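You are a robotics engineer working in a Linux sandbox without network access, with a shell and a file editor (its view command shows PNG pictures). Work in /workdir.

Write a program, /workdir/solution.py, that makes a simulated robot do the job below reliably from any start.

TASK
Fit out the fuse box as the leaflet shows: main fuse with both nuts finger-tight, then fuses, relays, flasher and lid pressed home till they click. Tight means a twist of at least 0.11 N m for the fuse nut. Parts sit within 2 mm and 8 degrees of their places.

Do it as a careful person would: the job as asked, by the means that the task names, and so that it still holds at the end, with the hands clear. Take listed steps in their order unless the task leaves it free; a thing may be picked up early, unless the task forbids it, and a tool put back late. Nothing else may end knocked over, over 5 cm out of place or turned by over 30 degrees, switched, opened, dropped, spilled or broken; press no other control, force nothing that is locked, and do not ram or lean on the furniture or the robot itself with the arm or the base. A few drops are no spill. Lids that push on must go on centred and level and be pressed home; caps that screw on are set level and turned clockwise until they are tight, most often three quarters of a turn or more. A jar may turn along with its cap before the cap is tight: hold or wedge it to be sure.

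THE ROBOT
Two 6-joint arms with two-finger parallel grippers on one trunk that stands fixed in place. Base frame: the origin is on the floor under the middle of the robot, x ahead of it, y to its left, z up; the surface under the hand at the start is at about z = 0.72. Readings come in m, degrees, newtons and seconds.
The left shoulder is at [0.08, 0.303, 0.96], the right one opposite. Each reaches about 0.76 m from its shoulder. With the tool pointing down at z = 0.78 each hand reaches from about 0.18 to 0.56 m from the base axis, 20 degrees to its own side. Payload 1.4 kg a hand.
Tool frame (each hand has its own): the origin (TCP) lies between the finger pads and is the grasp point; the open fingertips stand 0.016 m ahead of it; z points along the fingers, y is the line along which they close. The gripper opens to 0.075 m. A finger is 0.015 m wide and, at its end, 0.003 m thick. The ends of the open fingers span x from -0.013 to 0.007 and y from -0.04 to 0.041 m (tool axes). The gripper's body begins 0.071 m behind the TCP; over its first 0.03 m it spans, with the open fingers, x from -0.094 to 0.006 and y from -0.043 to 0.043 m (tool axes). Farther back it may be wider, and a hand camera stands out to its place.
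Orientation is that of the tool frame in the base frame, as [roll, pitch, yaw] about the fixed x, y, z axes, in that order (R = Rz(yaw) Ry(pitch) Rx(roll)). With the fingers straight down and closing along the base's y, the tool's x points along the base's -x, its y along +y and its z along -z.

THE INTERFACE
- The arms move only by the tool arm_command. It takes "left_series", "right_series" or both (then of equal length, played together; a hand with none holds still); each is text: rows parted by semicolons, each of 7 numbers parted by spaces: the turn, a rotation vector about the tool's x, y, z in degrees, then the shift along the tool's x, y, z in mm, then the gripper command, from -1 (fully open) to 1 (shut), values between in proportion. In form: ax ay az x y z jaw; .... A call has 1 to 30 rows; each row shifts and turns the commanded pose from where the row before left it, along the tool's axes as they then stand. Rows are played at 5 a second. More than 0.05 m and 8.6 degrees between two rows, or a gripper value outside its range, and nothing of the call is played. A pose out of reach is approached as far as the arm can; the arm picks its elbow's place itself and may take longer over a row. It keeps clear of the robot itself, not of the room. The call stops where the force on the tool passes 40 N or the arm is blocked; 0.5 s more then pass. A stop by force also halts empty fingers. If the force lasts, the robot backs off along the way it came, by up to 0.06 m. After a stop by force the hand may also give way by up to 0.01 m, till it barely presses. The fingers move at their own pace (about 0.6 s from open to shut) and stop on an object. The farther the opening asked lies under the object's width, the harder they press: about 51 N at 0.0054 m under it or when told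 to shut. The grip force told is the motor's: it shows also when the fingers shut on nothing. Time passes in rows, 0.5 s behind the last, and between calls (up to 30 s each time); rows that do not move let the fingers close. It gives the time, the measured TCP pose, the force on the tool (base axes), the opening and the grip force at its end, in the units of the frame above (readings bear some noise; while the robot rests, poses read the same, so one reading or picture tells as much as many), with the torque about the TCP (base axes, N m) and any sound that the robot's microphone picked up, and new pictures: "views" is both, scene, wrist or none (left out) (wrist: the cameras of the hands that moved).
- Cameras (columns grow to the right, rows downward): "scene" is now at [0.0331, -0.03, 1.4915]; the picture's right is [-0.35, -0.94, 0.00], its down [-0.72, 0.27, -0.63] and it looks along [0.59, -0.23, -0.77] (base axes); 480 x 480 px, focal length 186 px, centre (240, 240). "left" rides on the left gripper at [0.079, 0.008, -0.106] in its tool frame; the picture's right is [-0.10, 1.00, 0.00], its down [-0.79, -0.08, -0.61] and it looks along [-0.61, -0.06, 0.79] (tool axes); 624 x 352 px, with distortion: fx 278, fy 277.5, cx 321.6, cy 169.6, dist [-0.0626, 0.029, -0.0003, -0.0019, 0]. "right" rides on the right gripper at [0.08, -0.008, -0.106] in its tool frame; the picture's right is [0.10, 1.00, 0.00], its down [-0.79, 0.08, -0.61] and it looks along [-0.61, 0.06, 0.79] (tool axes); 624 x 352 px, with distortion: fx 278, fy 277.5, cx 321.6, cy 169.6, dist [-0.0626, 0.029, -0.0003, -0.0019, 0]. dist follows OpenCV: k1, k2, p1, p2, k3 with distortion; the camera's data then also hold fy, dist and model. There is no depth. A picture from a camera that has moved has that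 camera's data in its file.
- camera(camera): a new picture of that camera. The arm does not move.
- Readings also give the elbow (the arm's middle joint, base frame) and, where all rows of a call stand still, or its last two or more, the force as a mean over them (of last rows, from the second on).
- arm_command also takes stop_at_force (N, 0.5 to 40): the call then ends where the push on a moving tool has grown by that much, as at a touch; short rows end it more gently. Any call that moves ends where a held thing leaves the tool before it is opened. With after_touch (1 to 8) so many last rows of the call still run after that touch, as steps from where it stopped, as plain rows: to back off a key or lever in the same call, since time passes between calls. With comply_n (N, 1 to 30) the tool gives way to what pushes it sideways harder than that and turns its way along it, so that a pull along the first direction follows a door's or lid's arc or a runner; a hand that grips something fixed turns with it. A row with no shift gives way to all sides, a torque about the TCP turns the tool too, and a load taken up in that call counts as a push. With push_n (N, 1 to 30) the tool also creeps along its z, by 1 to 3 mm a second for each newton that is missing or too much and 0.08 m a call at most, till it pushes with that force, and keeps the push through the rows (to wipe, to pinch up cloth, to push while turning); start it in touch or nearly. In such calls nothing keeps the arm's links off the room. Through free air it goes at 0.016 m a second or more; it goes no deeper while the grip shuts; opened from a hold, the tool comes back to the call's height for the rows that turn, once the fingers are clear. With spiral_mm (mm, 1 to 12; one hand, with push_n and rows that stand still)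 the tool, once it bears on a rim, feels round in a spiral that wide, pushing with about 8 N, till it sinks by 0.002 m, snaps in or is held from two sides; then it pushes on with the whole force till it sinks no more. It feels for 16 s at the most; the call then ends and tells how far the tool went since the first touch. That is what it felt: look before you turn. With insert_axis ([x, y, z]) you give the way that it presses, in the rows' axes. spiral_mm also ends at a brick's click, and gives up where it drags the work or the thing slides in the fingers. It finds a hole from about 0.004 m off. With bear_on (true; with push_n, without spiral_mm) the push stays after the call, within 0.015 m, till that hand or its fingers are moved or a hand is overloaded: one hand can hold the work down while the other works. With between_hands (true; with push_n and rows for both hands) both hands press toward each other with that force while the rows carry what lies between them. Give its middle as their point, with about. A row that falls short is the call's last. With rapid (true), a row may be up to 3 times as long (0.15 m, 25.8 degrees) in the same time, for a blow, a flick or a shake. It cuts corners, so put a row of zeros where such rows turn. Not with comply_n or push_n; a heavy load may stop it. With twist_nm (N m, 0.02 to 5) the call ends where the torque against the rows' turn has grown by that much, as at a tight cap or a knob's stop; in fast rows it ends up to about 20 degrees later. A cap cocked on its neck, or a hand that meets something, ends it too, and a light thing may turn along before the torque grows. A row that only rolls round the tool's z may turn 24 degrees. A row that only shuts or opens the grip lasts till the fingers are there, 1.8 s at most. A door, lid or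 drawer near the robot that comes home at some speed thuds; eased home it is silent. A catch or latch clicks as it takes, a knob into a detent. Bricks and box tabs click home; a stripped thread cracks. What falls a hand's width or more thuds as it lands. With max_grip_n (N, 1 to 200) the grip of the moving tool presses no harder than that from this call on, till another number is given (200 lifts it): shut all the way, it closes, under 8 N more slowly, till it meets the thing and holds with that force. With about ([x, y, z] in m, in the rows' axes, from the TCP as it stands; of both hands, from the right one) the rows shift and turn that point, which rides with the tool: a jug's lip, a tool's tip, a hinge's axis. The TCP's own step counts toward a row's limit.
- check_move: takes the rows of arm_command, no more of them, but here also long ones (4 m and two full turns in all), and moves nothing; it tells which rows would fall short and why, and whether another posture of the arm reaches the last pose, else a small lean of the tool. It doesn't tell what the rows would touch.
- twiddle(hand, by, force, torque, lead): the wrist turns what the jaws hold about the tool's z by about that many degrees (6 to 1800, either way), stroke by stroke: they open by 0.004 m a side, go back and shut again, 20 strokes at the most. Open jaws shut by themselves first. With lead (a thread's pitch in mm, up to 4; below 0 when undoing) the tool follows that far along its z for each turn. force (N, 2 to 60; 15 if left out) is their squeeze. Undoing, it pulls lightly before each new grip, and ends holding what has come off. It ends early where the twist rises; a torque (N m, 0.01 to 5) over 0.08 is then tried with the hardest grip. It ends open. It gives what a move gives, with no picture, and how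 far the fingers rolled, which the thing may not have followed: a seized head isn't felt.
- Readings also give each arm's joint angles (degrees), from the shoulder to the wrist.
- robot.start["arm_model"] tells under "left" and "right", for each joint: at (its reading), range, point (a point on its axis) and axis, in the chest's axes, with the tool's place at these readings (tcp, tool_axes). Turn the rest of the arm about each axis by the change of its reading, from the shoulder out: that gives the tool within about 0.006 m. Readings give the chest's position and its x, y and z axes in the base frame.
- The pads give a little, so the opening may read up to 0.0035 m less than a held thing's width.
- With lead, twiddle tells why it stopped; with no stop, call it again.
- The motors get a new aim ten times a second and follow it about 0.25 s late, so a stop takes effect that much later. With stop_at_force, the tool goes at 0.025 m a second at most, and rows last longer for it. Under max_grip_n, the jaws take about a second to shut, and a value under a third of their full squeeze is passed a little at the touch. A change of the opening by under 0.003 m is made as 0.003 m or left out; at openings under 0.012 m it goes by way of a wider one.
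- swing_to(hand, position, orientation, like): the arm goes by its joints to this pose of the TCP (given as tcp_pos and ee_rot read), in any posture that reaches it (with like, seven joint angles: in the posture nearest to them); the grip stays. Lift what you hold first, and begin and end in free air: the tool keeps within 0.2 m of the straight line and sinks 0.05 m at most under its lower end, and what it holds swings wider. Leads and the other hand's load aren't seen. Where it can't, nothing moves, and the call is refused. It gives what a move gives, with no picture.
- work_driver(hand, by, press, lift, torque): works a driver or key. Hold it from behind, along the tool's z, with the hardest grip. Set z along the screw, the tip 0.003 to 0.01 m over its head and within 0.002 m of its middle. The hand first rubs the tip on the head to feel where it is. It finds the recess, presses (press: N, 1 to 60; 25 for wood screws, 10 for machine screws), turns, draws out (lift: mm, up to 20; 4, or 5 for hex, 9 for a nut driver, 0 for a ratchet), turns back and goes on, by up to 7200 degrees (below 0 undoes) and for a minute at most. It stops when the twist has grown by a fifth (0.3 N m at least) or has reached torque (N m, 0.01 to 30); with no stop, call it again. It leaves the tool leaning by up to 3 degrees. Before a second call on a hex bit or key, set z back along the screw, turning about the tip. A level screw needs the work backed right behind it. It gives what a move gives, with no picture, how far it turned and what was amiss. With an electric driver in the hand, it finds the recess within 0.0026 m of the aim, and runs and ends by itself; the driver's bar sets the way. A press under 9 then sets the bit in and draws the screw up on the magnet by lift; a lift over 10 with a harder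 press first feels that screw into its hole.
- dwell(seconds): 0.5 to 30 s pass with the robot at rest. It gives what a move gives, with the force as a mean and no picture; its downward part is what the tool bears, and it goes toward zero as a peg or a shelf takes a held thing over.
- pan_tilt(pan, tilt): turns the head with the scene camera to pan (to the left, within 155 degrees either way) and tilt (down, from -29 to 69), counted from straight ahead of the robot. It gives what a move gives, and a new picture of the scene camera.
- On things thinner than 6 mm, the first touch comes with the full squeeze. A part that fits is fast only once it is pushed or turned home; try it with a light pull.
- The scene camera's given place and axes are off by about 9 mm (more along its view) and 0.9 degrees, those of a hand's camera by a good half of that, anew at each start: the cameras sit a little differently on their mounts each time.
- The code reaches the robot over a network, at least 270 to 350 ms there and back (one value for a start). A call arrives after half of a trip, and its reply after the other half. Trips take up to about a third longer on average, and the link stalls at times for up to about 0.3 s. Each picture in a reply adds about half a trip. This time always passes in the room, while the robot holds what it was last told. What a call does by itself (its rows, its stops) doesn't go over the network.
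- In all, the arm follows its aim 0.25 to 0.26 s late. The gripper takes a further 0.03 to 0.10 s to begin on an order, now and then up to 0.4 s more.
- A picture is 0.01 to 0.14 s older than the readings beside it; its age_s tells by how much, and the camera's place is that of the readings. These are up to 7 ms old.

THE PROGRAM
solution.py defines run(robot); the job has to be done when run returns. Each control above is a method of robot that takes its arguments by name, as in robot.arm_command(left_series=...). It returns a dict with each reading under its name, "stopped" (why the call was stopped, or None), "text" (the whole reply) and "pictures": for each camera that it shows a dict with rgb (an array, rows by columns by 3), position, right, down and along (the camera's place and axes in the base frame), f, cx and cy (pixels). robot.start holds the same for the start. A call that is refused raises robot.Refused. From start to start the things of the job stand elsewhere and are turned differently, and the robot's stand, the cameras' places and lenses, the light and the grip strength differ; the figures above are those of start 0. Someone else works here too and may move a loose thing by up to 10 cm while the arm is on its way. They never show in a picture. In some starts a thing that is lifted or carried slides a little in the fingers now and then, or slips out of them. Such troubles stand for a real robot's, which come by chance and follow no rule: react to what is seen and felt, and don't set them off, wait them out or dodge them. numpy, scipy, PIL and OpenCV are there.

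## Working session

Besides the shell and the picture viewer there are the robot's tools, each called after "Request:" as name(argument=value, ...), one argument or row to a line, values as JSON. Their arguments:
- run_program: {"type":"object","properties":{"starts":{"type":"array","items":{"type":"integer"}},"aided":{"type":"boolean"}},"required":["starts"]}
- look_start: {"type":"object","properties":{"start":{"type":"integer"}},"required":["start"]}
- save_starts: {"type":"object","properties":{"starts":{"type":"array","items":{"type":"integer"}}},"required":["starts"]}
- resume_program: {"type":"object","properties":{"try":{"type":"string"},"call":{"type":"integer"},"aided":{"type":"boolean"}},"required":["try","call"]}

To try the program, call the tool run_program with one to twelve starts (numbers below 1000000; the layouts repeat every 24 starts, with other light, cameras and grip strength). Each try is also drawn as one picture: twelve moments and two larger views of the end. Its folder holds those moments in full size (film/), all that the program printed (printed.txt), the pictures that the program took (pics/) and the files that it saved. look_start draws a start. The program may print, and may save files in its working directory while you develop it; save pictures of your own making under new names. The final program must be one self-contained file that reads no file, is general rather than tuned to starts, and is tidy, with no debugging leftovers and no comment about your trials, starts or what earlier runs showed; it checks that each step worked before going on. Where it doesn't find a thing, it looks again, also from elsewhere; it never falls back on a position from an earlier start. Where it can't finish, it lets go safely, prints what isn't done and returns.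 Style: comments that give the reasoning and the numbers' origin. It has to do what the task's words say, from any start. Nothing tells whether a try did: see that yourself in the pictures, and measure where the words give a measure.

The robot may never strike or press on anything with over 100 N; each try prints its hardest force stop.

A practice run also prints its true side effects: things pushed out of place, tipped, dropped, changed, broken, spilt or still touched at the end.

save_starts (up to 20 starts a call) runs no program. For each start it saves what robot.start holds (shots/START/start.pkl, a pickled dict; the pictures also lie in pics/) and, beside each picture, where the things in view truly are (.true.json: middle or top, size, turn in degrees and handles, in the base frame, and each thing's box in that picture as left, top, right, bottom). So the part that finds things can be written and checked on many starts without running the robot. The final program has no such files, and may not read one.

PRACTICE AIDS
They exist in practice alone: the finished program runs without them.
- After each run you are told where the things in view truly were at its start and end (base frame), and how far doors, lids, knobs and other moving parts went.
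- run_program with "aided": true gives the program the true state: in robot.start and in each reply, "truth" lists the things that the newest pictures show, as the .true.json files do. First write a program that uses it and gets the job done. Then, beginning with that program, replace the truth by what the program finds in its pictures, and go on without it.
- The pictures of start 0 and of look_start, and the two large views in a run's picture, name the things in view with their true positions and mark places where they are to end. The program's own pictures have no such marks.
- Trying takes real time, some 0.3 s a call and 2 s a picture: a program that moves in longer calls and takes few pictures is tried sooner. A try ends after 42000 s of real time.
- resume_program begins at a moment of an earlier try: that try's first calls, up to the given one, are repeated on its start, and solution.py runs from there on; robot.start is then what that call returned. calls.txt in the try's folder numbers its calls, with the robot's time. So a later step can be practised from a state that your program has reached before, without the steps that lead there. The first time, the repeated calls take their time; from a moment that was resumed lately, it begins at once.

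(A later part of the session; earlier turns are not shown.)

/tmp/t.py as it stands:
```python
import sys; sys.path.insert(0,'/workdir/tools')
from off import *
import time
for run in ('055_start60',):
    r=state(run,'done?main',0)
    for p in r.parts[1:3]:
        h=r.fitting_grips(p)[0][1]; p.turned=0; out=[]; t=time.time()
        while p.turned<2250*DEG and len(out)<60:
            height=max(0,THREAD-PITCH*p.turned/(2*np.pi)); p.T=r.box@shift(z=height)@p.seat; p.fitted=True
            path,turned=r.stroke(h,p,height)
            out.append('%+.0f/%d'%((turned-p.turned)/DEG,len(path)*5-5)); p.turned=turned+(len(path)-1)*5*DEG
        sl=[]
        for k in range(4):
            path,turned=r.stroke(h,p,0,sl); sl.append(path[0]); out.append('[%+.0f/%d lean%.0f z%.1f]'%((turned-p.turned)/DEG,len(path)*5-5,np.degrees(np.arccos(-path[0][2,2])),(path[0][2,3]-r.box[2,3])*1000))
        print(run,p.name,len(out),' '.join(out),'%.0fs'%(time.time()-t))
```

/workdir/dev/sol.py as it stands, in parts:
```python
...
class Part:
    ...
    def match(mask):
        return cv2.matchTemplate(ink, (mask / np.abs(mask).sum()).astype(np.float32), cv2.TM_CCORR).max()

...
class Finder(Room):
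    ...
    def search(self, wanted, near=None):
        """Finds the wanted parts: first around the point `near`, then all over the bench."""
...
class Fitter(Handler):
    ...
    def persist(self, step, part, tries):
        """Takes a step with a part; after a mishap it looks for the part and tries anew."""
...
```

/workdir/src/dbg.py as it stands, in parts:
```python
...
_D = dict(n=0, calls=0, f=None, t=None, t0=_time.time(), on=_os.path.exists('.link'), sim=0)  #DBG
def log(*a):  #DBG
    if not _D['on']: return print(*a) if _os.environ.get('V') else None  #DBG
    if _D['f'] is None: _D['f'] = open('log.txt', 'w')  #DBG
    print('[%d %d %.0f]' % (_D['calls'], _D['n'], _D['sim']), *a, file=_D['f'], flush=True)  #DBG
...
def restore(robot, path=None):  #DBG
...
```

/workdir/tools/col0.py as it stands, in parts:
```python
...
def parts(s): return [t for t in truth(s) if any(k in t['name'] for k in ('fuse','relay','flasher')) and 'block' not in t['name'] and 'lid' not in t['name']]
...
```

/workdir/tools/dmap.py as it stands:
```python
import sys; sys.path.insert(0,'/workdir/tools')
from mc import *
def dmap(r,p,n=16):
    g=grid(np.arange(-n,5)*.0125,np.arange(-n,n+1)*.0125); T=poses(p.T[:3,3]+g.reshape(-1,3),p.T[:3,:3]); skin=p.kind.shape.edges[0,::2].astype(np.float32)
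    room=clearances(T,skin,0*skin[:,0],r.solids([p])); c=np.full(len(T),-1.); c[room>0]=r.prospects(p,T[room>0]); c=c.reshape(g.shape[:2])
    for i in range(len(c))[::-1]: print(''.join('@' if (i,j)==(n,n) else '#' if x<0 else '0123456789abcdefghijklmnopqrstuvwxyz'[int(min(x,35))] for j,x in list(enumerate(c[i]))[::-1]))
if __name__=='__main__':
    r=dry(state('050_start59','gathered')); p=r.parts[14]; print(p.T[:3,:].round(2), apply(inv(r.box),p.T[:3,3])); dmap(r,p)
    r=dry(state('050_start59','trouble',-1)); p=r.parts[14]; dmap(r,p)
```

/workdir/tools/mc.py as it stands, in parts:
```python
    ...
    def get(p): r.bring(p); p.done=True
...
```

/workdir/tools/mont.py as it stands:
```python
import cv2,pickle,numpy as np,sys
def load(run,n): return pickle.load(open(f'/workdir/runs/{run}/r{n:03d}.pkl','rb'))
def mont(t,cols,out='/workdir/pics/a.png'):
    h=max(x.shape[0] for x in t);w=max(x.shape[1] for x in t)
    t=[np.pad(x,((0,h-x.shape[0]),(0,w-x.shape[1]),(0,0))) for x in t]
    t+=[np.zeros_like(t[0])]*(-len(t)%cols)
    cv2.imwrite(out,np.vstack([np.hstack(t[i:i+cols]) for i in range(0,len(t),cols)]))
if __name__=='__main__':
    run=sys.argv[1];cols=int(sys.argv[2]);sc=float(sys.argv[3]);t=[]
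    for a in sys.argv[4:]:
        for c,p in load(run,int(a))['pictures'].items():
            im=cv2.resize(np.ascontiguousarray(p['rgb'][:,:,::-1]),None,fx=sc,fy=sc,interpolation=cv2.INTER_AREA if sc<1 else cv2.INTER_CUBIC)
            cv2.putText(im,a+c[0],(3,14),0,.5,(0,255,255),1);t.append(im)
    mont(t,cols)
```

```bash
cd /workdir && ls -la runs/058_start71 runs/057_start71 | head -40; ls tools dev; grep -n "slips\|NUT_FLATS" src/*.py | head -5; ls -la src solution.py /tmp/t.py
```

```text
runs/057_start71:
total 24
drwxr-xr-x   6 agent agent 4096 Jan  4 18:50 .
drwxr-xr-x 149 agent agent 4096 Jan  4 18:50 ..
drwxr-xr-x   2 agent agent 4096 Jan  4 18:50 cp
drwxr-xr-x   2 agent agent 4096 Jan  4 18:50 h
drwxr-xr-x   2 agent agent 4096 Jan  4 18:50 s
drwxr-xr-x   2 agent agent 4096 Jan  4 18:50 v

runs/058_start71:
total 24
drwxr-xr-x   6 agent agent 4096 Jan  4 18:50 .
drwxr-xr-x 149 agent agent 4096 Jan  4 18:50 ..
drwxr-xr-x   2 agent agent 4096 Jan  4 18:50 cp
drwxr-xr-x   2 agent agent 4096 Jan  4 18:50 h
drwxr-xr-x   2 agent agent 4096 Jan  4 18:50 s
drwxr-xr-x   2 agent agent 4096 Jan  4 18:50 v
dev:
__pycache__
ba0.pkl
ba1.pkl
ba2.pkl
boxes.pkl
cam.py
e1.py
e10.py
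e11.py
e12.py
e13.py
e14.py
e15.py
e16.py
e17.py
e18.py
e19.py
e2.py
e20.py
e21.py
e3.py
e4.py
e5.py
e6.py
e7.py
e8.py
e9.py
extra3.json
fing.pkl
found10.pkl
found11.pkl
found13.pkl
found14.pkl
found15.pkl
found16.pkl
found18.pkl
found19.pkl
found20.pkl
found22.pkl
found23.pkl
found24.pkl
found25.pkl
found26.pkl
found27.pkl
found29.pkl
found3.pkl
found31.pkl
found34.pkl
found35.pkl
found36.pkl
found38.pkl
found4.pkl
found42.pkl
found43.pkl
found7.pkl
found9.pkl
full.py
kin.py
km.pkl
mos.npy
sol.py
truth_mine.pkl
x0.py
x1.py

tools:
ba0.py
ba1.py
ba2.py
blk.py
boxes.py
build
cal0.py
cal1.py
cal2.py
col0.py
cp
crop.py
dims.py
dips.py
drags.py
dry.py
dry2.py
ed
far.py
fing0.py
fing1.py
ins.py
kicks.py
kicks2.py
km0.py
km1.py
km2.py
km3.py
km4.py
km5.py
km6.py
km7.py
km8.py
km9.py
l
last
layouts.py
lid.py
mont.py
mos.py
off.py
plot.py
probes.py
rec.py
recal.py
shots
slips.py
smos.py
story
sub.py
sv
t.sh
t_box.py
tau.py
tcol.py
tdim.py
tfind.py
thead.py
theld.py
tmiss.py
truth.py
vis0.py
vm.py
vv
src/s7_plan.py:163:        cost += np.clip(2 - (left - right) / (6 * MM), 0, None) + 1 + R[:, 2, 2]        # from a narrow edge it slips aside
src/s7_plan.py:247:    def stroke(self, hand, part, height, slips=()):
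src/s7_plan.py:253:        nut to the nearest flat, but slips off the corners of a tight one.  In the end a deep grip counts most.
src/s7_plan.py:254:        Poses like the `slips`, from which the fingers have come off, count less.
src/s7_plan.py:271:                for slip in slips:
-rw-r--r-- 1 agent agent    870 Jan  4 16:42 /tmp/t.py
-rw-r--r-- 1 agent agent 154975 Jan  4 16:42 solution.py

src:
total 188
drwxr-xr-x 2 agent agent  4096 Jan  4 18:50 .
drwxr-xr-x 9 agent agent  4096 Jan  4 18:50 ..
-rw-r--r-- 1 agent agent  5242 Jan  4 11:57 dbg.py
-rw-r--r-- 1 agent agent  6740 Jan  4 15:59 s1_geom.py
-rw-r--r-- 1 agent agent  3757 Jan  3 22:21 s1h_shape.py
-rw-r--r-- 1 agent agent 20885 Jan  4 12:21 s2_arm.py
-rw-r--r-- 1 agent agent  8298 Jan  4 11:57 s3_box.py
-rw-r--r-- 1 agent agent  9284 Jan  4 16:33 s3k_kinds.py
-rw-r--r-- 1 agent agent  2983 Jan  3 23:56 s4_cal.py
-rw-r--r-- 1 agent agent 14913 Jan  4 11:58 s4v_vision.py
-rw-r--r-- 1 agent agent 13104 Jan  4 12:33 s5_room.py
-rw-r--r-- 1 agent agent 20239 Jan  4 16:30 s6_find.py
-rw-r--r-- 1 agent agent 19304 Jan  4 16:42 s7_plan.py
-rw-r--r-- 1 agent agent 12943 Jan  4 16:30 s8_work.py
-rw-r--r-- 1 agent agent 17059 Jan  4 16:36 s9_fit.py
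```

```bash
cd /workdir && for d in runs/0[45]*; do printf "%s:%s " ${d#runs/} $(find $d -type f | wc -l); done; echo; find . -type f | wc -l; du -sh runs dev pics shots 2>/dev/null; cat tools/build; cat dev/full.py; cp solution.py /tmp/sol_before.py; tools/build dev/full.py; diff /tmp/sol_before.py solution.py
```

```text
040_start10:46 040_start12:98 040_start19:52 041_start11:7 041_start12:7 041_start16:7 041_start3:7 042_start10:36 042_start11:36 042_start23:26 043_start23:10 044_start24:292 044_start25:1048 044_start26:80 044_start27:1092 044_start29:83 044_start31:86 044_start34:1338 044_start35:65 044_start36:1510 044_start38:1142 044_start42:1211 044_start43:1106 045_start24:24 045_start25:22 045_start27:6 045_start36:33 045_start43:30 046_start18:1 047_start23:87 047_start24:234 047_start25:217 047_start27:170 047_start34:159 047_start36:119 047_start42:6 047_start43:213 048_start45:0 048_start47:0 048_start50:0 048_start52:0 048_start54:0 048_start56:0 048_start65:0 048_start66:0 049_start47:0 050_start53:0 050_start55:0 050_start57:0 050_start59:0 050_start61:0 050_start63:0 050_start64:0 050_start68:0 051_start63:0 052_start63:0 053_start63:0 054_start63:0 055_start48:0 055_start58:0 055_start60:0 055_start62:0 055_start67:0 055_start70:0 055_start71:0 055_start90:0 056_start36:0 056_start47:0 056_start60:0 056_start71:0 057_start47:0 057_start71:0 058_start71:0 
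20127
4.3G	runs
31M	dev
8.7M	pics
68M	shots
#!/bin/bash
# tools/build [extra.py ...]  -> solution.py (debug);  tools/build final -> stripped
cd /workdir; export LC_ALL=C
if [ "$1" = final ]; then cat $(ls src/s[0-9]*.py | sort) | grep -v '#DBG$' > solution.py
else cat $(ls src/s[0-9]*.py | sort) src/dbg.py > dev/sol.py; cat dev/sol.py "$@" > solution.py; fi

_run = run
def run(robot):
    _D['limit'] = 210 * 60
    try: _run(robot)
    except _Stop: print('time')
2700a2701
> _run = run
2702,2706c2703,2704
<     r = restore(robot); _D['limit'] = 25 * 60
<     for p in r.parts: p.reread = False
<     try:
<         for p in r.parts[1:3]:
<             if not p.done: r.persist(r.fit, p, 3)
---
>     _D['limit'] = 210 * 60
>     try: _run(robot)
```

```bash
cd /workdir && cat src/dbg.py; cat tools/story tools/off.py tools/l
```

```text
import pickle as _pk, os as _os, time as _time, sys as _sys  #DBG
np.set_printoptions(precision=2, suppress=True, linewidth=220)  #DBG
_D = dict(n=0, calls=0, f=None, t=None, t0=_time.time(), on=_os.path.exists('.link'), sim=0)  #DBG
def log(*a):  #DBG
    if not _D['on']: return print(*a) if _os.environ.get('V') else None  #DBG
    if _D['f'] is None: _D['f'] = open('log.txt', 'w')  #DBG
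    print('[%d %d %.0f]' % (_D['calls'], _D['n'], _D['sim']), *a, file=_D['f'], flush=True)  #DBG
def trace(h, r):  #DBG
    if not _D['on']: return  #DBG
    if _D['t'] is None: _D['t'] = open('trace.txt', 'w')  #DBG
    _D['calls'] += 1; _D['sim'] = r['time']; _D['truth'] = r.get('truth')  #DBG
    extra = [l for l in r['text'].splitlines() if not l.startswith(('left_', 'right_', 'time', 'chest', 'head')) and 'joints allow' not in l]  #DBG
    print(_D['calls'], r['time'], '%.0f/%.0f' % (_time.time() - _D['t0'], _time.process_time()), _sys._getframe(2).f_code.co_name, h.side[0], 'tip', apply(h.tool(), (0, 0, TIP)) / MM, 'q', h.q / DEG, 'F', h.force, 'M', h.moment, 'op', h.opening, h.grip_force, r['stopped'] or '', *extra, file=_D['t'], flush=True)  #DBG
    if _time.time() - _D['t0'] > _D.get('limit', 1e9): raise _Stop()  #DBG
class _Stop(Exception): pass  #DBG
def keep_view(v):  #DBG
    if not _D['on']: return  #DBG
    _D['n'] += 1; v.n = _D['n']; d = dict(v.__dict__); d['side'] = d.pop('hand').side if 'hand' in d else 'scene'  #DBG
    d['rgb'] = cv2.imencode('.png', v.rgb)[1]; d['free'] = cv2.imencode('.png', v.free)[1]; d['truth'] = _D.get('truth')  #DBG
    _os.makedirs('v', exist_ok=True); _pk.dump(d, open('v/%04d.pkl' % _D['n'], 'wb'))  #DBG
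def load_view(run, n):  #DBG
    v = View.__new__(View); v.__dict__ = _pk.load(open('%s/v/%04d.pkl' % (run, n), 'rb'))  #DBG
    v.rgb = cv2.imdecode(v.rgb, -1); v.free = cv2.imdecode(v.free, -1); return v  #DBG
def draw(v, shapes, centre=None, size=60, zoom=4, text=''):  #DBG
    c = v.project(shapes[0][1][:3, 3] if centre is None else centre)  #DBG
    im = cv2.warpAffine(v.rgb[:, :, ::-1], np.array([[zoom, 0, zoom * (size / 2 - c[0])], [0, zoom, zoom * (size / 2 - c[1])]]), (int(size * zoom),) * 2, flags=cv2.INTER_CUBIC)  #DBG
    im = np.ascontiguousarray(np.clip(im * float(np.clip(150 / (np.percentile(im, 80) + 1), 1, 2.2)), 0, 255).astype(np.uint8))  #DBG
    for k, (shape, T) in enumerate(shapes):  #DBG
        for p in (v.project(apply(T, visible_edges(shape, T, v, ())[0])) - c + size / 2) * zoom:  #DBG
            cv2.circle(im, tuple(int(x) for x in np.clip(p, -1e4, 1e4) * 8), 6, [(255, 255, 0), (255, 0, 255), (0, 255, 0)][k % 3], -1, cv2.LINE_AA, 3)  #DBG
    cv2.putText(im, text, (3, 13), 0, .42, (0, 255, 255), 1); return im  #DBG
class _P(_pk.Pickler):  #DBG
    def persistent_id(self, o):  #DBG
        if o is _D.get('robot', 0): return 'robot'  #DBG
        if isinstance(o, type) and globals().get(o.__name__) is o and o.__module__ == View.__module__: return 'c' + o.__name__  #DBG
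        if isinstance(o, Kind): return 'k' + [k for k, v in KINDS.items() if v is o][0]  #DBG
        if isinstance(o, np.ndarray) and o.ndim > 1 and o.shape[:2] == (352, 624): return 'none'  #DBG
class _U(_pk.Unpickler):  #DBG
    def persistent_load(self, p): return _D.get('robot') if p == 'robot' else None if p == 'none' else KINDS[p[1:]] if p[0] == 'k' else globals()[p[1:]]  #DBG
def checkpoint(obj, name):  #DBG
    if not _D['on']: return  #DBG
    _D['robot'] = obj.robot; _os.makedirs('cp', exist_ok=True); log('checkpoint', name)  #DBG
    _P(open('cp/%09.1f_%s.pkl' % (_D['sim'], name.replace(' ', '_')), 'wb')).dump(obj)  #DBG
def restore(robot, path=None):  #DBG
    import glob; _D['robot'] = robot  #DBG
    if path is None:  #DBG
        c = glob.glob('/workdir/runs/*_start%s/cp/*.pkl' % _os.getcwd().split('start')[-1])  #DBG
        path = min(sorted(c)[::-1], key=lambda f: round(abs(float(f.split('/')[-1].split('_')[0]) - robot.start['time']), 1))  #DBG
    log('restore', path, robot and robot.start['time']); obj = _U(open(path, 'rb')).load()  #DBG
    if getattr(obj, 'block', None) is None: obj.block = obj.box @ BLOCK_PLACE  #DBG
    for p in obj.parts: p.__dict__.setdefault('shunned', []); p.__dict__.setdefault('upset', False); p.__dict__.setdefault('ends', None)  #DBG
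    for h in obj.hands: h.errors = np.r_[h.errors, 0][:18]  #DBG
    for h in obj.hands if robot else (): q = h.q; h.read(robot.start); log('drift', (h.q - q) / DEG)  #DBG
    return obj  #DBG
_S = []  #DBG
def shot(v, shapes, text='', centre=None, size=None):  #DBG
    if not _D['on']: return  #DBG
    if size is None: size = float(np.clip(2.6 * 278 * (shapes[0][0].high - shapes[0][0].low).max() / np.linalg.norm(shapes[0][1][:3, 3] - v.centre), 60, 400))  #DBG
    _os.makedirs('s', exist_ok=True); _S.append(0)  #DBG
    cv2.imwrite('s/%04d_%d.jpg' % (len(_S), v.n), cv2.resize(draw(v, shapes, centre, size, 240.01 / size, '%d%s %s' % (v.n, v.hand.side[0], text)), (240, 240)))  #DBG
def keep_held(v, kind, T, r):  #DBG
    if not _D['on']: return  #DBG
    _os.makedirs('h', exist_ok=True); _pk.dump(([k for k, x in KINDS.items() if x is kind][0], T, [(h.tool(), h.opening, h.load is not None) for h in r.hands]), open('h/%04d.pkl' % v.n, 'wb'))  #DBG
#!/bin/bash
# tools/story RUN [pattern]
for d in /workdir/runs/$1*; do echo "== $(basename $d)"; grep -E "${2:-TROUBLE|RESULT|DRAG|PICK|MEET|checkpoint (found|calib|gath)}" $d/log.txt | sed -E 's/ +/ /g; s/\[ /[/g; s/\.( |\])/\1/g; s/ fuse of slot /#/' | uniq -f3 -c | sed -E "s|^ +1 ||; s|^ +([0-9]+) |\1x |" | cut -c1-${3:-110} | head -${4:-40}; done
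import sys,glob,pickle,re,time;sys.path[:0]=['/workdir/dev','/workdir/tools']
from sol import *
import sol
from mont import mont
def RUN(r): return sorted(glob.glob('/workdir/runs/'+r+('' if 'start' in r else '_*')))[-1]
def state(run,name,k=0): return sol.restore(None,sorted(glob.glob(RUN(run)+'/cp/*%s*.pkl'%name))[k])
def views(r,run,ns):
    V=[]
    for n in ns:
        v=load_view(RUN(run),n)
        if v.side=='scene': continue
        v.hand=r.hands[v.side=='right'];V.append(v)
    return V
def survey_of(run):
    """state after calibration and the first survey's views"""
    if run.startswith('017'):
        import smos
        V,box,H=smos.survey_views(RUN(run))
        class Rb: start=pickle.load(open(RUN(run)+'/start.pkl','rb'))
        r=Fitter(Rb); r.hands=[H['left'],H['right']]; r.box=box; r.block=box@BLOCK_PLACE
        for v in V: v.free=v.free.copy()
        return r,V
    L=open(RUN(run)+'/log.txt').read().splitlines(); k=[i for i,l in enumerate(L) if 'checkpoint calibrated' in l][0]
    a=int(L[k].split()[1]); b=int([l for l in L[k:] if ' cand ' in l][0].split()[1])
    r=state(run,'calibrated'); r.parts=parts_list(); return r,views(r,run,range(a+1,b+1))[:27]
ALL=['017_start%d'%s for s in (9,16,20,23)]+['031_start%d'%s for s in (4,13,15,22)]+['044_start%d'%s for s in (24,25,26,27,29,31,34,35,36,38,42,43)]
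def found(run):
    r,V=survey_of(run); r.leaflet,T=pickle.load(open('/workdir/dev/found%s.pkl'%run.split('start')[-1],'rb'))
    for p,t in zip(r.parts,T): p.T=t
    return r,V
#!/bin/bash
# tools/l RUN from to [exclude pattern] [width]: log lines by call number
awk -v a=$2 -v b=$3 '{n=substr($1,2)+0} /^\[/ && n>=a && n<=b' /workdir/runs/$1/log.txt | grep -vE "${4:- box |settled|checkpoint}" | sed -E 's/ +/ /g; s/\[ /[/g; s/\.( |\])/\1/g; s/ fuse of slot /#/' | cut -c1-${5:-130}
```

```bash
cd /workdir && keep=" 017_start9 017_start16 017_start20 017_start23 031_start4 031_start13 031_start15 031_start22 $(ls runs | grep ^044 | tr '\n' ' ')"
for d in runs/0*; do n=${d#runs/}; rm -rf $d/s $d/h $d/pics $d/film; if [[ "$keep" == *" $n "* ]]; then [[ $n == 017* ]] || (cd $d/v 2>/dev/null && ls | awk '$0+0>140' | xargs -r rm); else rm -rf $d/v; fi; done
find . -type f | wc -l; du -sh runs; grep -n "log(" src/s[4-9]*.py | sed -E 's/.*log\(//' | cut -c1-60 | tr '\n' '|'; sed -n '/^def say/,/^def next/p' src/s9_fit.py
```

```text
4388
850M	runs
'dropped', hand.side, np.array(misfits))  #DBG|'cal', hand.side, len(hand.sightings), hand.errors / np.repe|cv2.GaussianBlur(view.rgb, (0, 0), 0.6).astype(np.float32) +|1 + np.min(profiles, 0) / 0.3)        # so that print counts|cv2.GaussianBlur(best.sample(best.project(face)).max(-1), (0|'print', kind.colour, '%.3f %.3f' % (here, there))  #DBG|'print', kind.colour, np.array([match(np.rot90(bar, k)) for |'print flasher', angles[np.argmax([match(line) for line in l|distance / np.clip(sight @ way, 0.05, 1) ** 2) + 0.05 * np.a|'PICTURE short', hand.stop, (posture - hand.q) / DEG)  #DBG|'faces', kind.name, np.array([(s, crispness(kind.shape, T, s|'cand', kind.colour, kind.name, '%.2f' % score, apply(inv(se|'FOUND', part.name, *(() if part.T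 is None else ('%.2f' % pa|'locate', part.name, '%.2f shown %.2f' % (score, shown), bet|1 + (steps ** 2).sum(1))|'held', view.hand.side, '%.2f' % score.max(), (seen - T)[:3,|'box', *(() if box is None else (view.marks[0], between(self|'shut', hand.side, hand.opening, '%.4f' % width)  #DBG|'DRAG', part.name, hand.side, move / MM, hand.solve(path[0])|'dragged', hand.force); shot(hand.view(), [(part.kind.shape,|'MOVED', None if part.T is None else (part.T - start)[:3, 3]|'PICK', part.name, hand.side, grip.up, grip.G[:3, 1], '%.0f |'OTHERWISE')  #DBG|'pry', between(T, hand.tool()) / U6, hand.force, hand.moment|'LAY', part.name, P[:3, 3], part.kind.up(P))  #DBG|'MEET', P[:3, 3], (P @ inv(giver.grip))[:3, 2], (P @ grip.G)|'TROUBLE', trouble, '' if isinstance(trouble, Trouble) else |'at', (apply(P, foot) - apply(seat, foot)) / MM, rotvec(P[:3|'gauge %.1f' % ((hand.load.kind.entry - height) / MM), hand.|'pressed', force, hand.force)  #DBG|'pressed', force, hand.force, (hand.tool() - T)[:3, 3] / MM,|'  OFF the nut', k * 5, hand.opening, hand.stop)  #DBG|'  turn', k * 5, '%.4f' % hand.opening, '%.2f' % (lag / DEG)|'stroke %.0f' % (turned / DEG), len(path) * 5 - 5, 'snap %.0|'RESULT', part.name); checkpoint(self, 'done ' + part.name) |def say(trouble):
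    import traceback; return log('TROUBLE', trouble, '' if isinstance(trouble, Trouble) else traceback.format_exc())  #DBG
    print("Trouble: %s." % trouble)


def next_probe(missed):
```

```bash
cd /workdir && cat > tools/st <<'E'
#!/usr/bin/env python3
# compact story per start: P pick, D drag, L lay, M meet, o otherwise, . probe, s stroke, x off nut
import sys,glob,re
for d in sorted(glob.glob('/workdir/runs/'+sys.argv[1]+'*')):
    out=[];cur=''
    for l in open(d+'/log.txt'):
        m=re.match(r'\[(\d+) (\d+) (\d+)\]\s+(\S+) ?(.*)',l)
        if not m: continue
        c,v,t,k,rest=m.groups(); rest=rest.replace(' fuse of slot ','#').replace('the ','')
        s={'PICK':'P','DRAG':'D','LAY':'L','MEET':'M','OTHERWISE':'o','at':'.','stroke':'s','OFF':'x'}.get(k)
        if s: cur+=s
        elif k=='TROUBLE': out.append(cur+' !%s/%s[%s]'%(c,v,rest.strip()[:60])); cur=''
        elif k=='RESULT': out.append(cur+'='+rest.replace(' ','')[:7]); cur=''
        elif k=='checkpoint' and rest in('found','gathered'): out.append(cur+'|%s@%s'%(rest,c)); cur=''
    print(d.split('/')[-1],'calls',c,'sim',t,re.sub(r'([s.])\1{3,}',lambda m:'%s%d'%(m[1],len(m[0])),' '.join(out)))
E
chmod +x tools/st; tools/st 044_start25
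cat > tools/nuts.py <<'E'
import re,glob,sys
for d in sorted(glob.glob('runs/'+sys.argv[1]+'*')):
    out=[]
    for l in open(d+'/log.txt'):
        m=re.search(r'\] stroke (-?\d+) (\d+) snap (\S+)',l)
        if m: out.append([m[1]+'/'+m[2],'','']); o0=None
        m=re.search(r'\]\s+turn (\d+) ([\d.]+) ([-\d.]+) \[.*\] ([-\d.]+)',l)
        if m: o0=o0 or float(m[2])*1e3; out[-1][1]='(%s o%.1f>%.1f l%s M%s)'%(m[1],o0,float(m[2])*1e3,m[3],m[4])
        if 'OFF the nut' in l: out[-1][2]='OFF'
        if ('RESULT' in l or 'TROUBLE' in l) and 'nut' in l and out:
            print(d[5:],len(out),'offs',sum(bool(o[2]) for o in out),' '.join(''.join(o) for o in out[-3:])); out=[]
E
cat > tools/prune <<'E'
#!/bin/bash
# tools/prune RUNPREFIX...: drop the bulk of finished runs (a restore keeps only ~20000 files)
for p in "$@"; do for d in /workdir/runs/$p*; do rm -rf $d/s $d/h $d/v $d/pics; done; done; find /workdir -type f | wc -l
E
chmod +x tools/prune
cat > dev/e23.py <<'E'

def run(robot):
    r = restore(robot); _D['limit'] = 25 * 60
    try:
        for p in r.parts[1:3]:
            if not p.done: r.persist(r.fit, p, 3)
    except _Stop: print('time')
E
tools/build dev/full.py
```

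```text
044_start25 calls 2460 sim 5757 |found@249 DDDD|gathered@355 P.6=mainfus PLP..s13xsxsxss=leftnut P..s14=rightnu P !1088/318[30 A cartridge is not where it was] P.5=30Acart PM.5=40Acart PLPM.5=hornrel PM.5=fanrela PLPM.5=pumprel PM.4=flasher PM.5=10A#1 PM.5=15A#2 PLPM.5=20A#3 PLPM.5=10A#4 PLPM.4=30A#5 DPLPM.4=15A#6 PLPM.5=5A#7 PM.5=20A#8 P.9=lid
```

Request:
run_program(
  starts=[84,95,82,49,51,69,72,74],
)

```text
start 84: the program ran to its end; ended at 6317 s after 3210 calls; force stops 0; side effects: none; picture: runs/059_start84/film.png
truly, at the start (base frame, m): main fuse middle [0.539, 0.206, 0.726], turned 22.0 degrees; ten amp fuse middle [0.317, -0.158, 0.722], turned 65.0 degrees; fifteen amp fuse middle [0.675, -0.315, 0.722], turned -158.0 degrees; twenty amp fuse middle [0.48, 0.077, 0.722], turned 140.0 degrees; ten amp fuse middle [0.479, 0.032, 0.722], turned 174.0 degrees; thirty amp fuse middle [0.404, 0.074, 0.722], turned -160.0 degrees; fifteen amp fuse middle [0.69, -0.41, 0.722], turned -9.0 degrees; five amp fuse middle [0.344, -0.219, 0.722], turned 79.0 degrees; twenty amp fuse middle [0.392, -0.404, 0.722], turned 65.0 degrees; horn relay middle [0.42, -0.037, 0.734], turned 60.0 degrees; fan relay middle [0.763, -0.31, 0.734], turned -35.0 degrees; pump relay middle [0.736, 0.055, 0.734], turned 80.0 degrees; flasher unit middle [0.34, -0.289, 0.734], turned -89.0 degrees; cartridge fuse middle [0.398, -0.288, 0.726], turned 83.0 degrees; cartridge fuse middle [0.752, -0.226, 0.726], turned -178.0 degrees; fuse nut middle [0.459, -0.073, 0.725], turned -160.0 degrees
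truly, at the end (base frame, m): main fuse middle [0.586, -0.078, 0.757], turned -105.0 degrees; ten amp fuse middle [0.572, 0.043, 0.751], turned -105.0 degrees; fifteen amp fuse middle [0.567, 0.024, 0.751], turned -105.0 degrees; ten amp fuse middle [0.557, -0.015, 0.751], turned 75.0 degrees; thirty amp fuse middle [0.552, -0.034, 0.751], turned 75.0 degrees; fifteen amp fuse middle [0.547, -0.054, 0.751], turned -105.0 degrees; twenty amp fuse middle [0.562, 0.004, 0.751], turned -105.0 degrees; horn relay middle [0.656, 0.021, 0.755], turned -105.0 degrees; fan relay middle [0.644, -0.024, 0.755], turned -105.0 degrees; pump relay middle [0.633, -0.07, 0.755], turned -105.0 degrees; flasher unit middle [0.621, -0.114, 0.756], turned -107.0 degrees; cartridge fuse middle [0.616, 0.036, 0.747], turned -105.0 degrees; cartridge fuse middle [0.606, -0.001, 0.747], turned -104.0 degrees; fuse nut middle [0.592, -0.053, 0.758], turned 122.0 degrees; fuse nut middle [0.58, -0.102, 0.758], turned 63.0 degrees; fuse box lid middle [0.597, -0.036, 0.772], turned 76.0 degrees
The fuse box is fitted out.

start 95: the program ran to its end; ended at 8860 s after 4089 calls; force stops 0; side effects: none; picture: runs/059_start95/film.png
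truly, at the start (base frame, m): main fuse middle [0.301, 0.059, 0.726], turned -132.0 degrees; ten amp fuse middle [0.478, -0.374, 0.739], turned 13.0 degrees; fifteen amp fuse middle [0.396, -0.464, 0.722], turned 49.0 degrees; ten amp fuse middle [0.669, -0.123, 0.722], turned -98.0 degrees; thirty amp fuse middle [0.368, -0.101, 0.722], turned -70.0 degrees; fifteen amp fuse middle [0.276, -0.352, 0.722], turned -159.0 degrees; five amp fuse middle [0.46, -0.199, 0.722], turned 135.0 degrees; twenty amp fuse middle [0.534, -0.159, 0.729], turned -144.0 degrees; horn relay middle [0.29, -0.131, 0.734], turned -68.0 degrees; fan relay middle [0.585, -0.166, 0.734], turned -179.0 degrees; pump relay middle [0.595, -0.054, 0.734], turned 87.0 degrees; flasher unit middle [0.356, -0.293, 0.734], turned -135.0 degrees; cartridge fuse middle [0.421, -0.359, 0.726], turned 124.0 degrees; cartridge fuse middle [0.716, -0.182, 0.726], turned -158.0 degrees; fuse nut middle [0.554, 0.089, 0.725], turned -52.0 degrees; fuse nut middle [0.298, 0.256, 0.725], turned -174.0 degrees
truly, at the end (base frame, m): main fuse middle [0.484, -0.101, 0.757], turned -77.0 degrees; ten amp fuse middle [0.429, -0.059, 0.751], turned 103.0 degrees; fifteen amp fuse middle [0.42, -0.02, 0.751], turned -77.0 degrees; twenty amp fuse middle [0.424, -0.04, 0.751], turned 103.0 degrees; ten amp fuse middle [0.416, -0.001, 0.751], turned -77.0 degrees; thirty amp fuse middle [0.433, -0.078, 0.751], turned 103.0 degrees; fifteen amp fuse middle [0.438, -0.098, 0.751], turned 103.0 degrees; five amp fuse middle [0.32, 0.005, 0.722], turned 31.0 degrees; horn relay middle [0.5, 0.019, 0.755], turned -77.0 degrees; fan relay middle [0.511, -0.027, 0.755], turned -77.0 degrees; pump relay middle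 [0.522, -0.072, 0.755], turned -77.0 degrees; flasher unit middle [0.532, -0.117, 0.756], turned 104.0 degrees; cartridge fuse middle [0.457, 0.013, 0.747], turned -77.0 degrees; cartridge fuse middle [0.466, -0.024, 0.747], turned -77.0 degrees; fuse nut middle [0.478, -0.076, 0.758], turned -119.0 degrees; fuse box lid middle [0.522, 0.247, 0.749], turned 97.0 degrees
Not done: 5 A fuse of slot 7, 20 A fuse of slot 8, lid

start 82: the program ran to its end; ended at 5301 s after 2511 calls; force stops 0; side effects: none; picture: runs/059_start82/film.png
truly, at the start (base frame, m): main fuse middle [0.421, 0.164, 0.726], turned 2.0 degrees; ten amp fuse middle [0.281, -0.294, 0.722], turned -150.0 degrees; fifteen amp fuse middle [0.376, 0.018, 0.722], turned -173.0 degrees; twenty amp fuse middle [0.379, -0.297, 0.722], turned 146.0 degrees; ten amp fuse middle [0.646, -0.134, 0.722], turned -70.0 degrees; thirty amp fuse middle [0.494, -0.154, 0.722], turned 67.0 degrees; fifteen amp fuse middle [0.526, -0.134, 0.73], turned 159.0 degrees; five amp fuse middle [0.403, -0.111, 0.722], turned 71.0 degrees; twenty amp fuse middle [0.292, -0.023, 0.722], turned -80.0 degrees; horn relay middle [0.695, -0.232, 0.734], turned -118.0 degrees; fan relay middle [0.57, -0.453, 0.734], turned -119.0 degrees; pump relay middle [0.353, -0.169, 0.734], turned 3.0 degrees; flasher unit middle [0.322, -0.213, 0.734], turned 148.0 degrees; cartridge fuse middle [0.253, -0.359, 0.726], turned 123.0 degrees; cartridge fuse middle [0.611, -0.026, 0.726], turned 17.0 degrees; fuse nut middle [0.585, 0.208, 0.725], turned 173.0 degrees
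truly, at the end (base frame, m): main fuse middle [0.493, -0.062, 0.757], turned -96.0 degrees; ten amp fuse middle [0.46, 0.055, 0.751], turned -96.0 degrees; fifteen amp fuse middle [0.45, -0.045, 0.751], turned 84.0 degrees; twenty amp fuse middle [0.457, 0.015, 0.751], turned -96.0 degrees; ten amp fuse middle [0.455, -0.005, 0.751], turned -96.0 degrees; thirty amp fuse middle [0.452, -0.025, 0.751], turned 84.0 degrees; fifteen amp fuse middle [0.458, 0.035, 0.751], turned -96.0 degrees; five amp fuse middle [0.448, -0.064, 0.751], turned 84.0 degrees; twenty amp fuse middle [0.446, -0.084, 0.751], turned 84.0 degrees; horn relay middle [0.547, 0.046, 0.755], turned -95.0 degrees; fan relay middle [0.542, 0.0, 0.755], turned -96.0 degrees; pump relay middle [0.538, -0.047, 0.755], turned -96.0 degrees; flasher unit middle [0.533, -0.093, 0.756], turned 84.0 degrees; cartridge fuse middle [0.505, 0.055, 0.747], turned -95.0 degrees; cartridge fuse middle [0.501, 0.017, 0.747], turned -96.0 degrees; fuse nut middle [0.491, -0.087, 0.758], turned 167.0 degrees
The fuse box is fitted out.

start 49: the program ran to its end; ended at 4736 s after 2204 calls; force stops 1, the hardest at 40 N; side effects: none; picture: runs/059_start49/film.png
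truly, at the start (base frame, m): main fuse middle [0.469, 0.251, 0.726], turned -153.0 degrees; ten amp fuse middle [0.619, -0.101, 0.722], turned 93.0 degrees; fifteen amp fuse middle [0.381, -0.269, 0.722], turned 156.0 degrees; ten amp fuse middle [0.333, 0.048, 0.722], turned -12.0 degrees; thirty amp fuse middle [0.694, -0.231, 0.722], turned 144.0 degrees; fifteen amp fuse middle [0.747, -0.249, 0.722], turned -111.0 degrees; five amp fuse middle [0.58, -0.317, 0.722], turned -49.0 degrees; twenty amp fuse middle [0.364, 0.1, 0.722], turned 54.0 degrees; horn relay middle [0.621, -0.177, 0.734], turned -87.0 degrees; fan relay middle [0.266, -0.015, 0.734], turned -11.0 degrees; pump relay middle [0.594, 0.151, 0.734], turned 130.0 degrees; flasher unit middle [0.373, -0.047, 0.734], turned -52.0 degrees; cartridge fuse middle [0.375, -0.155, 0.726], turned 41.0 degrees; cartridge fuse middle [0.473, -0.346, 0.726], turned 12.0 degrees; fuse nut middle [0.592, 0.038, 0.725], turned -134.0 degrees; fuse nut middle [0.367, 0.197, 0.725], turned 120.0 degrees
truly, at the end (base frame, m): main fuse middle [0.482, 0.045, 0.757], turned 92.0 degrees; ten amp fuse middle [0.435, 0.097, 0.751], turned -87.0 degrees; fifteen amp fuse middle [0.433, 0.136, 0.751], turned -87.0 degrees; twenty amp fuse middle [0.434, 0.117, 0.751], turned -87.0 degrees; ten amp fuse middle [0.432, 0.156, 0.751], turned -87.0 degrees; thirty amp fuse middle [0.436, 0.077, 0.751], turned -87.0 degrees; fifteen amp fuse middle [0.437, 0.057, 0.751], turned -87.0 degrees; five amp fuse middle [0.439, 0.037, 0.751], turned -87.0 degrees; twenty amp fuse middle [0.44, 0.017, 0.751], turned 93.0 degrees; horn relay middle [0.519, 0.161, 0.755], turned -87.0 degrees; fan relay middle [0.521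, 0.114, 0.755], turned -87.0 degrees; pump relay middle [0.524, 0.067, 0.755], turned -87.0 degrees; flasher unit middle [0.527, 0.021, 0.756], turned 93.0 degrees; cartridge fuse middle [0.476, 0.163, 0.747], turned 93.0 degrees; cartridge fuse middle [0.478, 0.125, 0.747], turned 93.0 degrees; fuse nut middle [0.481, 0.071, 0.758], turned 76.0 degrees
The fuse box is fitted out.

start 51: the program ran to its end; ended at 5408 s after 2551 calls; force stops 1, the hardest at 40 N; side effects: none; picture: runs/059_start51/film.png
truly, at the start (base frame, m): main fuse middle [0.268, 0.255, 0.726], turned -102.0 degrees; ten amp fuse middle [0.617, -0.233, 0.722], turned -136.0 degrees; twenty amp fuse middle [0.619, -0.176, 0.722], turned -163.0 degrees; ten amp fuse middle [0.451, -0.165, 0.726], turned 90.0 degrees; thirty amp fuse middle [0.36, -0.146, 0.722], turned -64.0 degrees; fifteen amp fuse middle [0.297, -0.241, 0.722], turned -12.0 degrees; five amp fuse middle [0.623, -0.122, 0.722], turned -152.0 degrees; twenty amp fuse middle [0.281, -0.309, 0.722], turned -39.0 degrees; horn relay middle [0.353, -0.421, 0.734], turned -37.0 degrees; fan relay middle [0.613, 0.019, 0.734], turned 42.0 degrees; pump relay middle [0.609, -0.049, 0.734], turned 36.0 degrees; flasher unit middle [0.304, -0.076, 0.734], turned -170.0 degrees; cartridge fuse middle [0.5, -0.442, 0.726], turned 111.0 degrees; cartridge fuse middle [0.651, -0.425, 0.726], turned -102.0 degrees; fuse nut middle [0.347, 0.01, 0.725], turned -167.0 degrees; fuse nut middle [0.257, -0.081, 0.725], turned -115.0 degrees
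truly, at the end (base frame, m): main fuse middle [0.475, -0.094, 0.757], turned 86.0 degrees; ten amp fuse middle [0.436, -0.038, 0.751], turned 86.0 degrees; fifteen amp fuse middle [0.433, -0.077, 0.751], turned 86.0 degrees; twenty amp fuse middle [0.43, -0.117, 0.751], turned 86.0 degrees; ten amp fuse middle [0.44, 0.022, 0.751], turned -94.0 degrees; thirty amp fuse middle [0.435, -0.057, 0.751], turned 86.0 degrees; fifteen amp fuse middle [0.438, 0.002, 0.751], turned -94.0 degrees; five amp fuse middle [0.431, -0.097, 0.751], turned 86.0 degrees; twenty amp fuse middle [0.438, -0.018, 0.751], turned 86.0 degrees; horn relay middle [0.527, 0.016, 0.755], turned -94.0 degrees; fan relay middle [0.524, -0.031, 0.755], turned -94.0 degrees; pump relay middle [0.52, -0.078, 0.755], turned -94.0 degrees; flasher unit middle [0.516, -0.124, 0.756], turned -95.0 degrees; cartridge fuse middle [0.484, 0.023, 0.747], turned -94.0 degrees; cartridge fuse middle [0.482, -0.015, 0.747], turned -94.0 degrees; fuse nut middle [0.478, -0.069, 0.758], turned 117.0 degrees
The fuse box is fitted out.

start 69: the program ran to its end; ended at 4957 s after 2313 calls; force stops 0; side effects: none; picture: runs/059_start69/film.png
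truly, at the start (base frame, m): main fuse middle [0.245, -0.103, 0.726], turned 138.0 degrees; ten amp fuse middle [0.323, -0.217, 0.722], turned -110.0 degrees; twenty amp fuse middle [0.33, -0.066, 0.722], turned -176.0 degrees; ten amp fuse middle [0.334, -0.272, 0.722], turned 93.0 degrees; thirty amp fuse middle [0.599, -0.344, 0.722], turned 105.0 degrees; fifteen amp fuse middle [0.55, -0.291, 0.722], turned 166.0 degrees; twenty amp fuse middle [0.263, -0.348, 0.722], turned -1.0 degrees; horn relay middle [0.261, -0.489, 0.734], turned 178.0 degrees; fan relay middle [0.532, -0.561, 0.734], turned -86.0 degrees; pump relay middle [0.277, -0.188, 0.734], turned 168.0 degrees; flasher unit middle [0.553, -0.208, 0.734], turned 100.0 degrees; cartridge fuse middle [0.476, -0.558, 0.726], turned 39.0 degrees; cartridge fuse middle [0.577, -0.405, 0.726], turned 149.0 degrees; fuse nut middle [0.671, -0.138, 0.725], turned -115.0 degrees; fuse nut middle [0.445, 0.12, 0.725], turned -87.0 degrees; fuse box lid middle [0.584, 0.162, 0.749], turned -107.0 degrees
truly, at the end (base frame, m): main fuse middle [0.454, -0.18, 0.757], turned -99.0 degrees; ten amp fuse middle [0.419, -0.121, 0.751], turned 81.0 degrees; fifteen amp fuse middle [0.425, -0.082, 0.751], turned 81.0 degrees; ten amp fuse middle [0.428, -0.062, 0.751], turned 81.0 degrees; thirty amp fuse middle [0.416, -0.141, 0.751], turned 81.0 degrees; fifteen amp fuse middle [0.413, -0.161, 0.751], turned 81.0 degrees; twenty amp fuse middle [0.422, -0.102, 0.751], turned 81.0 degrees; horn relay middle [0.515, -0.076, 0.755], turned -100.0 degrees; fan relay middle [0.507, -0.122, 0.755], turned -99.0 degrees; pump relay middle [0.5, -0.168, 0.755], turned -99.0 degrees; flasher unit middle [0.493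, -0.214, 0.756], turned 81.0 degrees; fuse box lid middle [0.461, -0.138, 0.772], turned 81.0 degrees; fuse block middle [0.431, -0.392, 0.728], turned -99.0 degrees; short lead boot middle [0.493, 0.525, 0.728], turned 171.0 degrees; long lead boot middle [0.531, 0.465, 0.728], turned -9.0 degrees; long lead boot middle [0.575, 0.458, 0.728], turned -9.0 degrees
The fuse box is fitted out.

start 72: the program ran to its end; ended at 5411 s after 2630 calls; force stops 0; side effects: none; picture: runs/059_start72/film.png
truly, at the start (base frame, m): main fuse middle [0.423, 0.041, 0.726], turned 75.0 degrees; ten amp fuse middle [0.687, -0.377, 0.722], turned -41.0 degrees; fifteen amp fuse middle [0.418, -0.273, 0.722], turned -97.0 degrees; ten amp fuse middle [0.31, -0.424, 0.722], turned 39.0 degrees; thirty amp fuse middle [0.712, -0.109, 0.722], turned -74.0 degrees; fifteen amp fuse middle [0.568, -0.593, 0.722], turned 131.0 degrees; five amp fuse middle [0.674, -0.088, 0.722], turned 121.0 degrees; twenty amp fuse middle [0.314, -0.215, 0.722], turned -153.0 degrees; horn relay middle [0.728, -0.453, 0.734], turned 116.0 degrees; fan relay middle [0.699, -0.281, 0.734], turned -164.0 degrees; pump relay middle [0.415, -0.172, 0.734], turned -63.0 degrees; flasher unit middle [0.475, -0.566, 0.734], turned -99.0 degrees; cartridge fuse middle [0.368, -0.27, 0.726], turned 63.0 degrees; fuse nut middle [0.445, -0.114, 0.725], turned -123.0 degrees; fuse nut middle [0.503, -0.306, 0.725], turned -139.0 degrees; fuse box lid middle [0.673, 0.062, 0.749], turned -178.0 degrees
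truly, at the end (base frame, m): main fuse middle [0.544, -0.229, 0.757], turned 80.0 degrees; ten amp fuse middle [0.51, -0.168, 0.751], turned 80.0 degrees; fifteen amp fuse middle [0.517, -0.129, 0.751], turned 80.0 degrees; twenty amp fuse middle [0.496, -0.247, 0.751], turned 80.0 degrees; ten amp fuse middle [0.521, -0.109, 0.751], turned 80.0 degrees; thirty amp fuse middle [0.507, -0.188, 0.751], turned 80.0 degrees; fifteen amp fuse middle [0.503, -0.208, 0.751], turned 80.0 degrees; five amp fuse middle [0.5, -0.227, 0.751], turned 80.0 degrees; twenty amp fuse middle [0.513, -0.149, 0.751], turned 80.0 degrees; horn relay middle [0.606, -0.124, 0.755], turned -100.0 degrees; fan relay middle [0.598, -0.171, 0.755], turned -100.0 degrees; pump relay middle [0.59, -0.217, 0.755], turned -100.0 degrees; flasher unit middle [0.582, -0.262, 0.756], turned -100.0 degrees; cartridge fuse middle [0.565, -0.113, 0.747], turned -100.0 degrees; cartridge fuse middle [0.558, -0.15, 0.747], turned -100.0 degrees; fuse nut middle [0.549, -0.203, 0.758], turned 91.0 degrees
The fuse box is fitted out.

start 74: the program ran to its end; ended at 5916 s after 2847 calls; force stops 0; side effects: none; picture: runs/059_start74/film.png
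truly, at the start (base frame, m): main fuse middle [0.479, 0.305, 0.726], turned 67.0 degrees; ten amp fuse middle [0.57, -0.134, 0.722], turned -86.0 degrees; fifteen amp fuse middle [0.3, -0.262, 0.722], turned -134.0 degrees; twenty amp fuse middle [0.609, 0.004, 0.722], turned -73.0 degrees; ten amp fuse middle [0.336, -0.318, 0.722], turned 149.0 degrees; thirty amp fuse middle [0.398, 0.034, 0.722], turned -42.0 degrees; fifteen amp fuse middle [0.304, -0.055, 0.722], turned 6.0 degrees; five amp fuse middle [0.341, -0.098, 0.722], turned 133.0 degrees; twenty amp fuse middle [0.389, -0.133, 0.722], turned 143.0 degrees; horn relay middle [0.531, -0.439, 0.734], turned 36.0 degrees; fan relay middle [0.243, -0.285, 0.734], turned 75.0 degrees; pump relay middle [0.274, -0.203, 0.734], turned 77.0 degrees; flasher unit middle [0.485, -0.127, 0.734], turned -113.0 degrees; cartridge fuse middle [0.389, -0.018, 0.726], turned -27.0 degrees; cartridge fuse middle [0.61, -0.046, 0.726], turned 123.0 degrees; fuse nut middle [0.274, 0.115, 0.725], turned 129.0 degrees
truly, at the end (base frame, m): main fuse middle [0.498, -0.041, 0.757], turned 78.0 degrees; ten amp fuse middle [0.465, 0.02, 0.751], turned 79.0 degrees; fifteen amp fuse middle [0.473, 0.06, 0.751], turned 79.0 degrees; twenty amp fuse middle [0.45, -0.058, 0.751], turned 79.0 degrees; ten amp fuse middle [0.477, 0.079, 0.751], turned 79.0 degrees; thirty amp fuse middle [0.461, 0.001, 0.751], turned -101.0 degrees; fifteen amp fuse middle [0.457, -0.019, 0.751], turned 79.0 degrees; five amp fuse middle [0.453, -0.038, 0.751], turned 79.0 degrees; twenty amp fuse middle [0.469, 0.04, 0.751], turned 79.0 degrees; horn relay middle [0.562, 0.062, 0.755], turned -101.0 degrees; fan relay middle [0.553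, 0.016, 0.755], turned -101.0 degrees; pump relay middle [0.544, -0.03, 0.755], turned -101.0 degrees; flasher unit middle [0.535, -0.075, 0.756], turned 80.0 degrees; cartridge fuse middle [0.521, 0.075, 0.747], turned -101.0 degrees; cartridge fuse middle [0.513, 0.037, 0.747], turned -101.0 degrees; fuse nut middle [0.503, -0.016, 0.758], turned 118.0 degrees
Not done: left nut, lid
```

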